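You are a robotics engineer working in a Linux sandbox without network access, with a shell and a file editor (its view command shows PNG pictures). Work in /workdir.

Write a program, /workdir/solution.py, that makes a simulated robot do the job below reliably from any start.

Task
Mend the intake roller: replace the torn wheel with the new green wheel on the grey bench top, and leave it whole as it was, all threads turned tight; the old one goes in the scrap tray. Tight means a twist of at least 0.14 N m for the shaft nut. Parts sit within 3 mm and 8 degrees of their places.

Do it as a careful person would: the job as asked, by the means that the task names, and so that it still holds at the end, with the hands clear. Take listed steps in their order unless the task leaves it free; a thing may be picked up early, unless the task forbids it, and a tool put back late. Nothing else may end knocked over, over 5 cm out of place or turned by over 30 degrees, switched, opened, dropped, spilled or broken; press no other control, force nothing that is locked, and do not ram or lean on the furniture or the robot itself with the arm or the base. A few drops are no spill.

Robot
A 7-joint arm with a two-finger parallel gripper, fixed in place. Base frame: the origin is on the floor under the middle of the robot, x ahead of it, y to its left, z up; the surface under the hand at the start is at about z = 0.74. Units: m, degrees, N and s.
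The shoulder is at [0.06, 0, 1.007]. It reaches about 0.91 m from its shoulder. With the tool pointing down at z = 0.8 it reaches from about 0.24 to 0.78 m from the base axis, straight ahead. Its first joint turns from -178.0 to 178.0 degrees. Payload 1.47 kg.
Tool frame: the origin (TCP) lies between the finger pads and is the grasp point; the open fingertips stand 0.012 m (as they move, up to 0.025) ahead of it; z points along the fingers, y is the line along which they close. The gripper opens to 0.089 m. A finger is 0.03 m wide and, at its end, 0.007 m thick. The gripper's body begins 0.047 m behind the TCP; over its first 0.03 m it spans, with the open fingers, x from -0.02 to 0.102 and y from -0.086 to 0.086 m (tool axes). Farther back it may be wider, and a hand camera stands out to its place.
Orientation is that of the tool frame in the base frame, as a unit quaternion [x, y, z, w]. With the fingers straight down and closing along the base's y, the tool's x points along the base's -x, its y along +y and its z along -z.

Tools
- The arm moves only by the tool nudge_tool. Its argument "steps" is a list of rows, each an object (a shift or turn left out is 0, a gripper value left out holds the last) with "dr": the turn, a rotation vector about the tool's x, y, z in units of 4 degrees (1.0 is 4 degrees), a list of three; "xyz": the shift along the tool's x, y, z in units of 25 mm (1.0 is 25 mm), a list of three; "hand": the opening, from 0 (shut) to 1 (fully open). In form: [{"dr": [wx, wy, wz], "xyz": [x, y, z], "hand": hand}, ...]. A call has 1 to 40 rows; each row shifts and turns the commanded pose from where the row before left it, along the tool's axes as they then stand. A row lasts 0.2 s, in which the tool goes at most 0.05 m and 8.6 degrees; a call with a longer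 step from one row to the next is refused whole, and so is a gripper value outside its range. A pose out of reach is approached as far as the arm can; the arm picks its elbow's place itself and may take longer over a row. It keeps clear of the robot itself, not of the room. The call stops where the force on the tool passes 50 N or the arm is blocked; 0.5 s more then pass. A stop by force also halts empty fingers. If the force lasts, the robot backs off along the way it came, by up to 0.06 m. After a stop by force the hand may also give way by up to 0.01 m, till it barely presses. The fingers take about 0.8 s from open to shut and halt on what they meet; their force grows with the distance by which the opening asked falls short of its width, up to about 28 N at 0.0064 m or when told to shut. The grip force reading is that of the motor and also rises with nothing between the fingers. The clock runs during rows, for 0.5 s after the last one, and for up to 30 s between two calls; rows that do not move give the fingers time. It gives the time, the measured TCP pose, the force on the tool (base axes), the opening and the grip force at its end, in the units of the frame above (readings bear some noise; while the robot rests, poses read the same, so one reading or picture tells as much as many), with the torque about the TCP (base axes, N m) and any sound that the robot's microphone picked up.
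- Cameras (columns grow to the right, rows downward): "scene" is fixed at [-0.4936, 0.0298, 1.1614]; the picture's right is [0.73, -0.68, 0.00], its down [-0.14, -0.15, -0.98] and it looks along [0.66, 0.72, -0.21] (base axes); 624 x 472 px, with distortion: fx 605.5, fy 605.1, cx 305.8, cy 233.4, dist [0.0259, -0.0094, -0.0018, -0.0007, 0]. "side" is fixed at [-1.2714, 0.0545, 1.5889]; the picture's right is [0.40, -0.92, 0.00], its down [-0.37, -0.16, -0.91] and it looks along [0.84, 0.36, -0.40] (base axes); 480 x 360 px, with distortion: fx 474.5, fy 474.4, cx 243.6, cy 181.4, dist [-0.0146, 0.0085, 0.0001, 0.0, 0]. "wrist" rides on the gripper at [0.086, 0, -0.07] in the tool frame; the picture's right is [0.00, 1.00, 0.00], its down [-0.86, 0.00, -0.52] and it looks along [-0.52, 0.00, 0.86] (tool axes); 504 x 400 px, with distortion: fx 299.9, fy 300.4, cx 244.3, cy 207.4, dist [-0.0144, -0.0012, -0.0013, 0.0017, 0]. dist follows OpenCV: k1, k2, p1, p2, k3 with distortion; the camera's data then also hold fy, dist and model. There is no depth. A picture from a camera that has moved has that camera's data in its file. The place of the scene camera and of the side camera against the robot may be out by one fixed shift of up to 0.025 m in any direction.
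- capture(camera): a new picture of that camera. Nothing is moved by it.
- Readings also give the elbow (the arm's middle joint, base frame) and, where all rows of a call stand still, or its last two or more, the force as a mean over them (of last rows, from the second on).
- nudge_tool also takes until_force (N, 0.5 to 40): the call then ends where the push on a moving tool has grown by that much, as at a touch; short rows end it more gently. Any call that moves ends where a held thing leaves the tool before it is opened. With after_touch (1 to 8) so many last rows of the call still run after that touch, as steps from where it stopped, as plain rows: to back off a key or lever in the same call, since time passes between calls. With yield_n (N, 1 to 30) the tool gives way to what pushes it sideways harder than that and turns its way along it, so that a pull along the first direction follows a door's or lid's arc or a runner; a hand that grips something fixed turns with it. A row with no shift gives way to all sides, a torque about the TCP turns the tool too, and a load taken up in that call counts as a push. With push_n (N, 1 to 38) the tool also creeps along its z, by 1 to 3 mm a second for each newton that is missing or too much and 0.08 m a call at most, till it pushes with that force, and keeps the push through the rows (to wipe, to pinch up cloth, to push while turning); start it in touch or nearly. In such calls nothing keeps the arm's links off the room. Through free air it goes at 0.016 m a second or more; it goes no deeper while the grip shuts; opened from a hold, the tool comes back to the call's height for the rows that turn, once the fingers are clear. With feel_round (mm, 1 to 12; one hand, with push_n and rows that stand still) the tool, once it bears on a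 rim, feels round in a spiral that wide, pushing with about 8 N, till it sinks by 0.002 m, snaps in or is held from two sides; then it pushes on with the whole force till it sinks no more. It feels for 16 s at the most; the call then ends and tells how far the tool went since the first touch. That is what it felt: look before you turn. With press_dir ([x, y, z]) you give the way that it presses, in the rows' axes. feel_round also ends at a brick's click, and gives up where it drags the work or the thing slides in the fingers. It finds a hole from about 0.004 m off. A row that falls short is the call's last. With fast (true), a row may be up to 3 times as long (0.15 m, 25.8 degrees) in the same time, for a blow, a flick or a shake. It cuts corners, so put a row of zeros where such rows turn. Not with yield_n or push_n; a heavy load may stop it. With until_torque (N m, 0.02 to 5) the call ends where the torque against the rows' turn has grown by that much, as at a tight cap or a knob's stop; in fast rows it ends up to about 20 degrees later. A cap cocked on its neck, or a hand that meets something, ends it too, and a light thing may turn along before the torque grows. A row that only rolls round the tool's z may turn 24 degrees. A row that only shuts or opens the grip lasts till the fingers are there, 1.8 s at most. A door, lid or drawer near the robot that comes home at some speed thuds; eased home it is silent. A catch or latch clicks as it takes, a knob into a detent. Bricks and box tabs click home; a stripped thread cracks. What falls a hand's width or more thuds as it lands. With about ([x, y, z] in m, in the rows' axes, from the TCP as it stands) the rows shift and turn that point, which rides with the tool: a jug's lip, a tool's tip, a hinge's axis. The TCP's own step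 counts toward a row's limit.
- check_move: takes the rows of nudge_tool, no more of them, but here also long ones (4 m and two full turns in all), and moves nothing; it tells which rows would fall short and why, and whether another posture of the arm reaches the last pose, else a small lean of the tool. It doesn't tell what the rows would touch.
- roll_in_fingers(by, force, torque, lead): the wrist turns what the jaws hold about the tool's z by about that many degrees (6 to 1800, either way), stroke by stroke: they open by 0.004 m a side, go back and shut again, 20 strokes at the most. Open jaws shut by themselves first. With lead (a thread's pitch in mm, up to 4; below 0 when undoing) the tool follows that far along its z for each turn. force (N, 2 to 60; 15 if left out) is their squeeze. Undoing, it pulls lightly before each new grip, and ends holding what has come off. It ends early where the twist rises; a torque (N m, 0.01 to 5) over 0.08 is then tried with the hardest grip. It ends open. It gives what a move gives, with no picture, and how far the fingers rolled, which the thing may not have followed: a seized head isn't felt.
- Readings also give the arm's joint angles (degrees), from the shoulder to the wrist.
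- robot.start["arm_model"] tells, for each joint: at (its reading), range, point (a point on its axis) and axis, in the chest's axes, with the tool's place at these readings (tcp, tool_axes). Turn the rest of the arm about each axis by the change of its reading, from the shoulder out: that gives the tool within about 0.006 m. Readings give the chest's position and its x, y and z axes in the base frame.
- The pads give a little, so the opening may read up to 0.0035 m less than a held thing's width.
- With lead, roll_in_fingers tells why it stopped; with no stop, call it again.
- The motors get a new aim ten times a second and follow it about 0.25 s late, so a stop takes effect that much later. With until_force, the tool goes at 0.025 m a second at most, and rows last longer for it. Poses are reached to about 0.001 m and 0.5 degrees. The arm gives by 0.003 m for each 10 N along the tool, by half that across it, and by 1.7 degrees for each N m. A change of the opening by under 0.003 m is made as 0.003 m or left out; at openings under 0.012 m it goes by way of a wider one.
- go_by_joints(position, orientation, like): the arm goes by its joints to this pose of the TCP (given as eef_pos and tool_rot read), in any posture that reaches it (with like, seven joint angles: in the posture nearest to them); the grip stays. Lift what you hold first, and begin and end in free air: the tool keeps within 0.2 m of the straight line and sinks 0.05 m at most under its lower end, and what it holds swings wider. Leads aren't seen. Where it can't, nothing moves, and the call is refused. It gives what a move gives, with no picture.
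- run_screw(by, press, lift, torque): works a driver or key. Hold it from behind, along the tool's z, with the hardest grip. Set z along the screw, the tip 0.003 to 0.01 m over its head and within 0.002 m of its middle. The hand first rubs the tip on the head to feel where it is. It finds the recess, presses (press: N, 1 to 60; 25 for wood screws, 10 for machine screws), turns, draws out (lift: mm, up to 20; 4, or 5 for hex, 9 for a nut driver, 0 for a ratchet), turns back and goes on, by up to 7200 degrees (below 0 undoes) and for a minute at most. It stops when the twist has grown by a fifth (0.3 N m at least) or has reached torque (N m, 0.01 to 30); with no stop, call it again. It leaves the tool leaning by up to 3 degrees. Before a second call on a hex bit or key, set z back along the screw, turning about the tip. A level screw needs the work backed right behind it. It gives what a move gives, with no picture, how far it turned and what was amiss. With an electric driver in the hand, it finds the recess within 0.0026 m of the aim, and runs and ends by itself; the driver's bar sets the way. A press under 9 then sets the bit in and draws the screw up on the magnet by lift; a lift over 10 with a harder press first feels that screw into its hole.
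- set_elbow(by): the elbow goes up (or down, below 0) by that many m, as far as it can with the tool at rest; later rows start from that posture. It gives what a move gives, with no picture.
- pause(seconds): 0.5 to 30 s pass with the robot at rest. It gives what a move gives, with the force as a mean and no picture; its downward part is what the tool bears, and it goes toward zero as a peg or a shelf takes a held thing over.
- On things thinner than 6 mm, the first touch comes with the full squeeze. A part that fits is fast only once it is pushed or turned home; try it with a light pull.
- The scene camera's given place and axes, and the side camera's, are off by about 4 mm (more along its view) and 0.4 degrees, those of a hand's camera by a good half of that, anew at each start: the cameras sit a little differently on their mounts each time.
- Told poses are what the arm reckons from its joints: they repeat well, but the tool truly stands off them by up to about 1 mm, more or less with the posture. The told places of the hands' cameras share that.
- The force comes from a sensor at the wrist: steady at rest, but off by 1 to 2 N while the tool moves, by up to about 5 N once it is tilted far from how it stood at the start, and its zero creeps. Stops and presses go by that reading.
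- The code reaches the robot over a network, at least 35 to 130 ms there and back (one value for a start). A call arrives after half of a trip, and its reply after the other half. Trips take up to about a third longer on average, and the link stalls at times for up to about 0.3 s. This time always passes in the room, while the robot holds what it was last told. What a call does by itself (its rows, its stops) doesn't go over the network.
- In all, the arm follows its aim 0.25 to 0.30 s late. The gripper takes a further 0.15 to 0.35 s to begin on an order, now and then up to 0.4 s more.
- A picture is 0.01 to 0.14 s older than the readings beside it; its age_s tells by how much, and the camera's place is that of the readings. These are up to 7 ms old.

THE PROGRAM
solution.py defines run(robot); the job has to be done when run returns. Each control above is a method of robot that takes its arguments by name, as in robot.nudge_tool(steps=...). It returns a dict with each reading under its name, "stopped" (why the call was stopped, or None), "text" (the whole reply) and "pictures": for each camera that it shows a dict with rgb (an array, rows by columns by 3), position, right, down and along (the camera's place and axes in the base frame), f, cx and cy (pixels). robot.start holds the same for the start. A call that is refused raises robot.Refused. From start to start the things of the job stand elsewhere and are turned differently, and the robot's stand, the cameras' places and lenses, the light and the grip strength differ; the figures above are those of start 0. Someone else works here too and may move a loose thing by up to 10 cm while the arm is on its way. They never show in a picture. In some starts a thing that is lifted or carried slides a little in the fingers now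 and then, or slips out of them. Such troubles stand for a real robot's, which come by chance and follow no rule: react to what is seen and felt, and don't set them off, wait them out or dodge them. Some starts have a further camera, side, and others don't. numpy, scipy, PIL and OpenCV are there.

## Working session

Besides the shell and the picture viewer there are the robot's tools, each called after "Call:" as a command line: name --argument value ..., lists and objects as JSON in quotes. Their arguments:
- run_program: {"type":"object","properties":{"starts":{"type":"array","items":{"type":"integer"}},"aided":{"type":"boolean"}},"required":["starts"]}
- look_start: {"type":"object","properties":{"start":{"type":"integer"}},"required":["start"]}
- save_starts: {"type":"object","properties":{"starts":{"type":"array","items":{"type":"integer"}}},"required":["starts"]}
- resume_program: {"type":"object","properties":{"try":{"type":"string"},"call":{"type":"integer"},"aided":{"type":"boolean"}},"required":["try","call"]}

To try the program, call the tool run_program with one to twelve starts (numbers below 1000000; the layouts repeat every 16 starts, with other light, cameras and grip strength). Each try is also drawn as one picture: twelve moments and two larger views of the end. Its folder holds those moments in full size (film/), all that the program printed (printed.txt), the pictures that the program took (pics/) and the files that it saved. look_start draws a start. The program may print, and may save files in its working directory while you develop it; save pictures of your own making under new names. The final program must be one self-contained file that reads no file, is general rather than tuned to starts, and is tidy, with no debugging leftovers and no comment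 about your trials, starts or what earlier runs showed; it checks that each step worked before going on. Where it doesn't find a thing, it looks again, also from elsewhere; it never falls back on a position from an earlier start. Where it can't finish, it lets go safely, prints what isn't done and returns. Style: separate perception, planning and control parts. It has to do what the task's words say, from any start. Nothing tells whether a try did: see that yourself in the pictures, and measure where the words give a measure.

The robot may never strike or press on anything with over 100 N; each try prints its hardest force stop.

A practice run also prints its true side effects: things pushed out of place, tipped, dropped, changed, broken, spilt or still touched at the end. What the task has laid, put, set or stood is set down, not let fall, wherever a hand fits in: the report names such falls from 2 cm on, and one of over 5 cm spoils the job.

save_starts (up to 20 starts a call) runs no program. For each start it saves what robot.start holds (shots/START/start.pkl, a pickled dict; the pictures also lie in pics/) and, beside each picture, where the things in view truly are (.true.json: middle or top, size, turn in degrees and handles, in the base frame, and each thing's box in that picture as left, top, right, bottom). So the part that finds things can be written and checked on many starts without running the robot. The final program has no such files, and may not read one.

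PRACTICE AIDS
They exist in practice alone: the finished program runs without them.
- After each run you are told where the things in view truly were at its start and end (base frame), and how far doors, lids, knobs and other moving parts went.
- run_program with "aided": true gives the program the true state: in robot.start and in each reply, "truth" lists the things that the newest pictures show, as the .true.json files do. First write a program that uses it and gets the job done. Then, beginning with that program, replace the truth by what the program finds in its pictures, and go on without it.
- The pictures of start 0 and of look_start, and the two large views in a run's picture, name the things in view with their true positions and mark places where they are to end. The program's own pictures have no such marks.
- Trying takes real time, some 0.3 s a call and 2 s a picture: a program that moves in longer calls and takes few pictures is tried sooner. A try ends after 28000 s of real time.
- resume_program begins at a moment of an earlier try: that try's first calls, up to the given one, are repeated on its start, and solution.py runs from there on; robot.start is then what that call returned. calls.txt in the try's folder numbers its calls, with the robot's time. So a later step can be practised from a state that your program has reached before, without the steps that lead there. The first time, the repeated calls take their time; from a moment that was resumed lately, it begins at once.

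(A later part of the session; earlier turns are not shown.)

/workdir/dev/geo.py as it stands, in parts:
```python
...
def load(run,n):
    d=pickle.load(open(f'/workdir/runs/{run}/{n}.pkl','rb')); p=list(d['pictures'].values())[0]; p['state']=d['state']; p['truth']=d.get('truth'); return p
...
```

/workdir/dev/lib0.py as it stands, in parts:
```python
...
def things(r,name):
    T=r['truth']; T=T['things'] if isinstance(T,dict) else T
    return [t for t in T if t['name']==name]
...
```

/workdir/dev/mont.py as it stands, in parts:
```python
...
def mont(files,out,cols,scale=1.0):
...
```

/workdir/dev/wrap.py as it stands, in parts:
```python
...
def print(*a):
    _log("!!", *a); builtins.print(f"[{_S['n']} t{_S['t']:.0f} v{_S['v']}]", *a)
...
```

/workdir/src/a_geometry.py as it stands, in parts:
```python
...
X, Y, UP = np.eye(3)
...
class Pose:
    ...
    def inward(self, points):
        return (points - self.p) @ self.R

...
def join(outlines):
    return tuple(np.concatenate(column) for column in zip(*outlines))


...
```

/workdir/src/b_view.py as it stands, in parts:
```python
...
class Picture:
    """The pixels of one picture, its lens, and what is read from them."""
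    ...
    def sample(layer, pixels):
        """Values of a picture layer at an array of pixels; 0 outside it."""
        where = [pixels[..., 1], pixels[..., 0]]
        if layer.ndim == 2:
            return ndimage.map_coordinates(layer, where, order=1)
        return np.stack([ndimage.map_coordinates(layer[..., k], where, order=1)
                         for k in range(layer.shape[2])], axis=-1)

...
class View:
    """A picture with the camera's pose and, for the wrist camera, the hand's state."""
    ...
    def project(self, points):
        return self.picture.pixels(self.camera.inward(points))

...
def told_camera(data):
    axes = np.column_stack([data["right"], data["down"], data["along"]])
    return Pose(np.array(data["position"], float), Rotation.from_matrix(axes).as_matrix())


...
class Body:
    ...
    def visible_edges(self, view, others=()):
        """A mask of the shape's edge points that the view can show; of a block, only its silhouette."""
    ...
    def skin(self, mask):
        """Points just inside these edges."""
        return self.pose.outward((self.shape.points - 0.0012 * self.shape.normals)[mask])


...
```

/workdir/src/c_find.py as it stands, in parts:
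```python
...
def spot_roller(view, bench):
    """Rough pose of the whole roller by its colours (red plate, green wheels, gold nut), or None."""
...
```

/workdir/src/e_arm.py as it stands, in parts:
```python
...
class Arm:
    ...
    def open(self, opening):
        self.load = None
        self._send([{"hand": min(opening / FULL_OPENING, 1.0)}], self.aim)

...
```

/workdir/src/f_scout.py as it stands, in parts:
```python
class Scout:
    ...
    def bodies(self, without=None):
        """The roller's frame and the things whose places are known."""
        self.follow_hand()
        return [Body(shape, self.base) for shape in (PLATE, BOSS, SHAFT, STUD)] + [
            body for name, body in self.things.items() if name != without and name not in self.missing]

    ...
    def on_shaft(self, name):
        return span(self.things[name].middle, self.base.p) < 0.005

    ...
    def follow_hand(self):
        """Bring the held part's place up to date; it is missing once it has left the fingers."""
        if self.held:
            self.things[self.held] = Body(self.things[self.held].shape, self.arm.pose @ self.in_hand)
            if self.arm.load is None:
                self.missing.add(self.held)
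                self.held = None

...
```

View /workdir/dev/z.png

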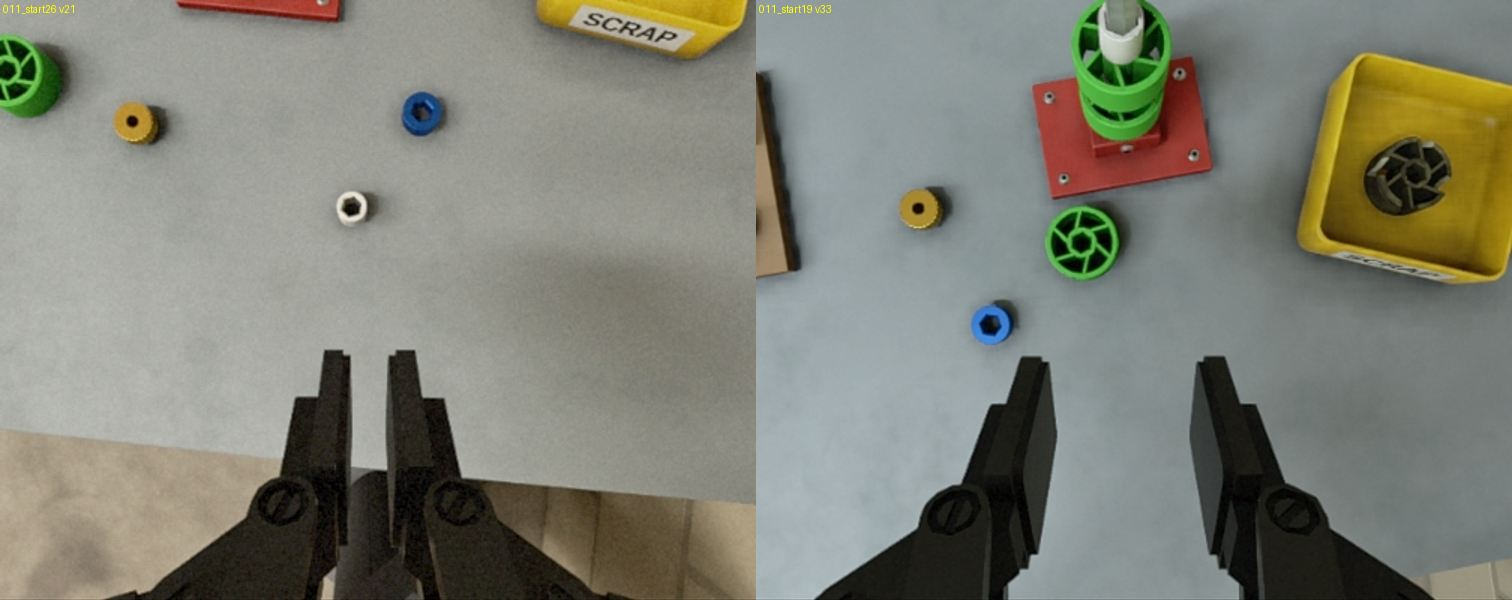

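```bash
cd /workdir && grep -n "VIEW\|NUT" runs/011_start20/log.txt | grep -B1 NUT | cut -c1-170 | head -20; cat > /tmp/t.py <<'EOF'
exec(open('/workdir/dev/t.py').read())
ims=[]
for r,n in (('011_start20',9),('011_start20',10),('011_start20',16),('011_start20',37),('011_start20',39),('011_start20',40)):
    v,S=sv(r,n); b=S.things['nut']
    if S.held=='nut': S.follow_hand(); b=S.things['nut']
    d=v.camera.inward(b.middle)[2]; h=int(300*0.025/d)
    ims.append(draw(v,[b],h,200/h,text=f'{n}'))
mont(ims,'/workdir/dev/z.png',3)
EOF
python /tmp/t.py
```

```text
132:  VIEW v11
134:  held NUT mid [528.8 248.2 797.3] yaw -134.3 tilt 0.8 s0.55 slid [-1.2 -0.1  1. ] [-0.   0.6  0.1] TRUE shaft nut d [-1.2  0.2 -0.7] dyaw -21.3 tilt 0
146:  VIEW v12
148:  rest NUT mid [531.1 248.6 746.9] yaw -134.7 tilt 0.0 s0.58 TRUE shaft nut d [ 0.1  0.6 -0.1] dyaw -21.7 tilt 0
--
488:  VIEW v37
490:  rest NUT mid [531.  249.3 746.9] yaw -134.7 tilt 0.0 s0.65 TRUE shaft nut d [ 0.   1.3 -0.1] dyaw -21.7 tilt 0
498:  VIEW v38
500:  rest NUT mid [531.2 248.6 746.8] yaw -131.6 tilt 0.0 s0.58 TRUE shaft nut d [ 0.2  0.6 -0.2] dyaw -18.6 tilt 0
511:  VIEW v39
513:  held NUT mid [597.3 163.2 950.1] yaw -139.5 tilt 30.5 s0.45 slid [-1.5 -0.1  1.1] [ 0.  -0.6  0. ] TRUE shaft nut d [-0.7  0.2 -1.9] dyaw -19.5 tilt 31
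```

View /workdir/dev/z.png

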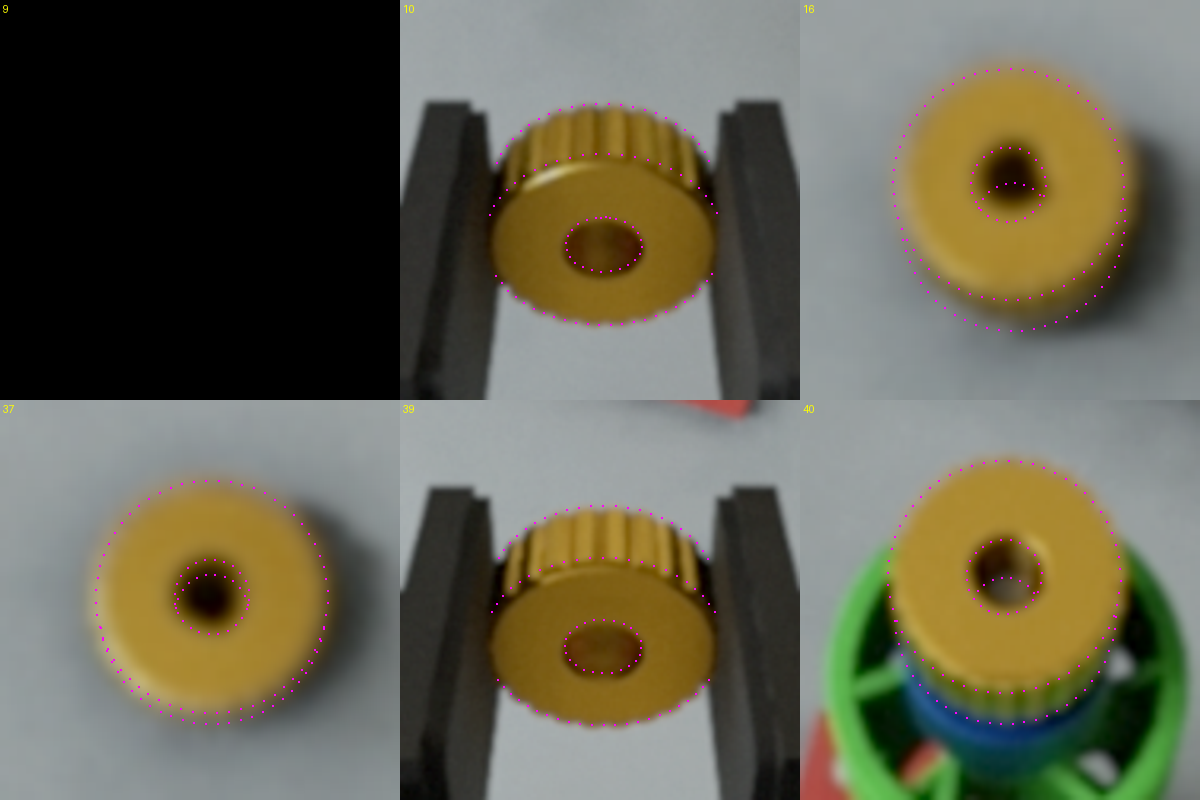

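```bash
cd /workdir && ls runs/011_start20/film | head -20; cat > /tmp/t.py <<'EOF'
exec(open('/workdir/dev/t.py').read())
ims=[]
for s in (0,3,5):
    st=pickle.load(open(f'/workdir/shots/{s}/start.pkl','rb')); d=st['pictures']['scene']; v=View(Picture(d),told_camera(d))
    b=spot_roller(v,0.74)
    if b is None: continue
    ims.append(draw(v,[],25,8,centre=v.project(b.p+UP*0.165)))
im=Image.open('/workdir/shots/0/pics/'+[f for f in os.listdir('/workdir/shots/0/pics') if 'scene' in f and f.endswith('png')][0]).crop((20,360,70,410)).resize((400,400),Image.BICUBIC); ims.append(im)
mont(ims,'/workdir/dev/z.png',4)
EOF
python /tmp/t.py
```

```text
00_0s.png
01_23s.png
02_61s.png
03_86s.png
04_108s.png
05_152s.png
06_191s.png
07_267s.png
08_334s.png
09_420s.png
10_590s.png
11_640s.png
```

View /workdir/dev/z.png

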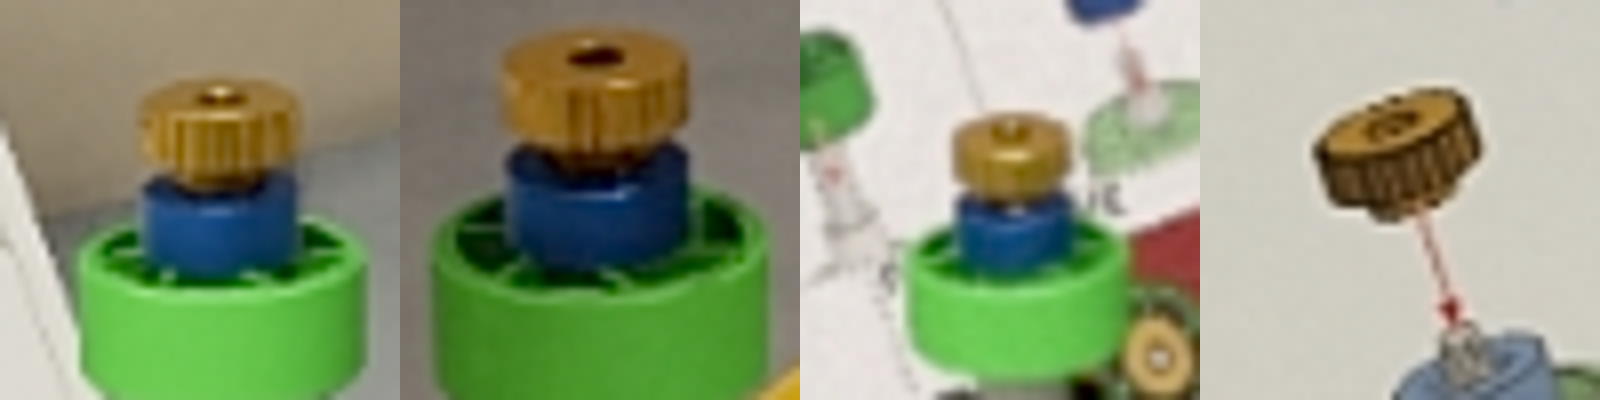

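```bash
cd /workdir && cat > /tmp/t.py <<'EOF'
exec(open('/workdir/dev/t.py').read())
for r in sorted(os.path.basename(x) for x in glob.glob('/workdir/runs/011*')+glob.glob('/workdir/runs/009*')):
    o=[]
    for n in range(18,34):
        try: v,S=sv(r,n)
        except FileNotFoundError: break
        S.follow_hand(); b=S.things['upper spacer']
        if 'upper spacer' in S.missing: continue
        m=b.visible_edges(v,S.bodies('upper spacer'))
        if m.sum()<40: continue
        val=v.picture.sample(v.picture.balanced,v.project(b.skin(m))).min(axis=1)
        o.append(('H' if S.held=='upper spacer' else 'S' if S.on_shaft('upper spacer') else '')+'%.1f'%np.median(val))
    print(r[4:],int(np.median(v.picture.smooth/np.maximum(v.picture.balanced,1e-3))),' '.join(o))
EOF
python /tmp/t.py; grep -c "out of reach" runs/011*/log.txt | tr '\n' ' '
```

```text
start0 142 H0.3 H0.2 1.4 1.3 1.3 1.4 1.3 H0.2 S1.2
start13 106 H0.3 H0.3 1.3 1.4 1.3 1.4 1.3 H0.2 H0.4 H0.3
start15 116 H0.4 H0.3 1.0 1.4 1.4 1.3 1.0 H0.2
start8 140 H0.3 H0.3 1.1 1.3
start16 162 H0.3 H0.2 1.1 1.1 1.3 1.5 1.2 H0.2
start17 131 H0.3 H0.3 1.2 1.4 1.3 1.0 H0.2 S1.0
start18 131 H0.6 H0.5 1.2 1.6 1.5 1.0 H0.2 H0.2
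start19 113 H0.2 H0.2 1.3 1.4 1.4 1.0 H0.2 S1.2
start20 123 H0.3 H0.3 1.1 1.3 1.3 1.3 1.1 H0.3 S1.1
start21 142 H0.4 H0.3 1.1 1.3 1.3 1.3 1.0 H0.2 S1.1
start22 125 H0.3 H0.2 1.3 1.2 1.4 1.3 H0.2
start23 141 H0.4 H0.3 1.2 1.3 1.4 1.1 H0.2
start25 152 H0.2 H0.3 1.1 1.4 0.9 H0.2 S1.1
start26 131 H0.3 H0.2 1.5 1.5 1.5 1.2 H0.2
start27 130 H0.3 H0.3 1.1 1.2 1.2 1.3 1.0 H0.2 S1.1
start28 147 H0.4 H0.3 1.2 1.3 1.4 1.1 H0.3 S1.2
runs/011_start16/log.txt:0 runs/011_start17/log.txt:0 runs/011_start18/log.txt:19 runs/011_start19/log.txt:0 runs/011_start20/log.txt:0 runs/011_start21/log.txt:0 runs/011_start22/log.txt:0 runs/011_start23/log.txt:0 runs/011_start25/log.txt:0 runs/011_start26/log.txt:0 runs/011_start27/log.txt:0 runs/011_start28/log.txt:0 
```

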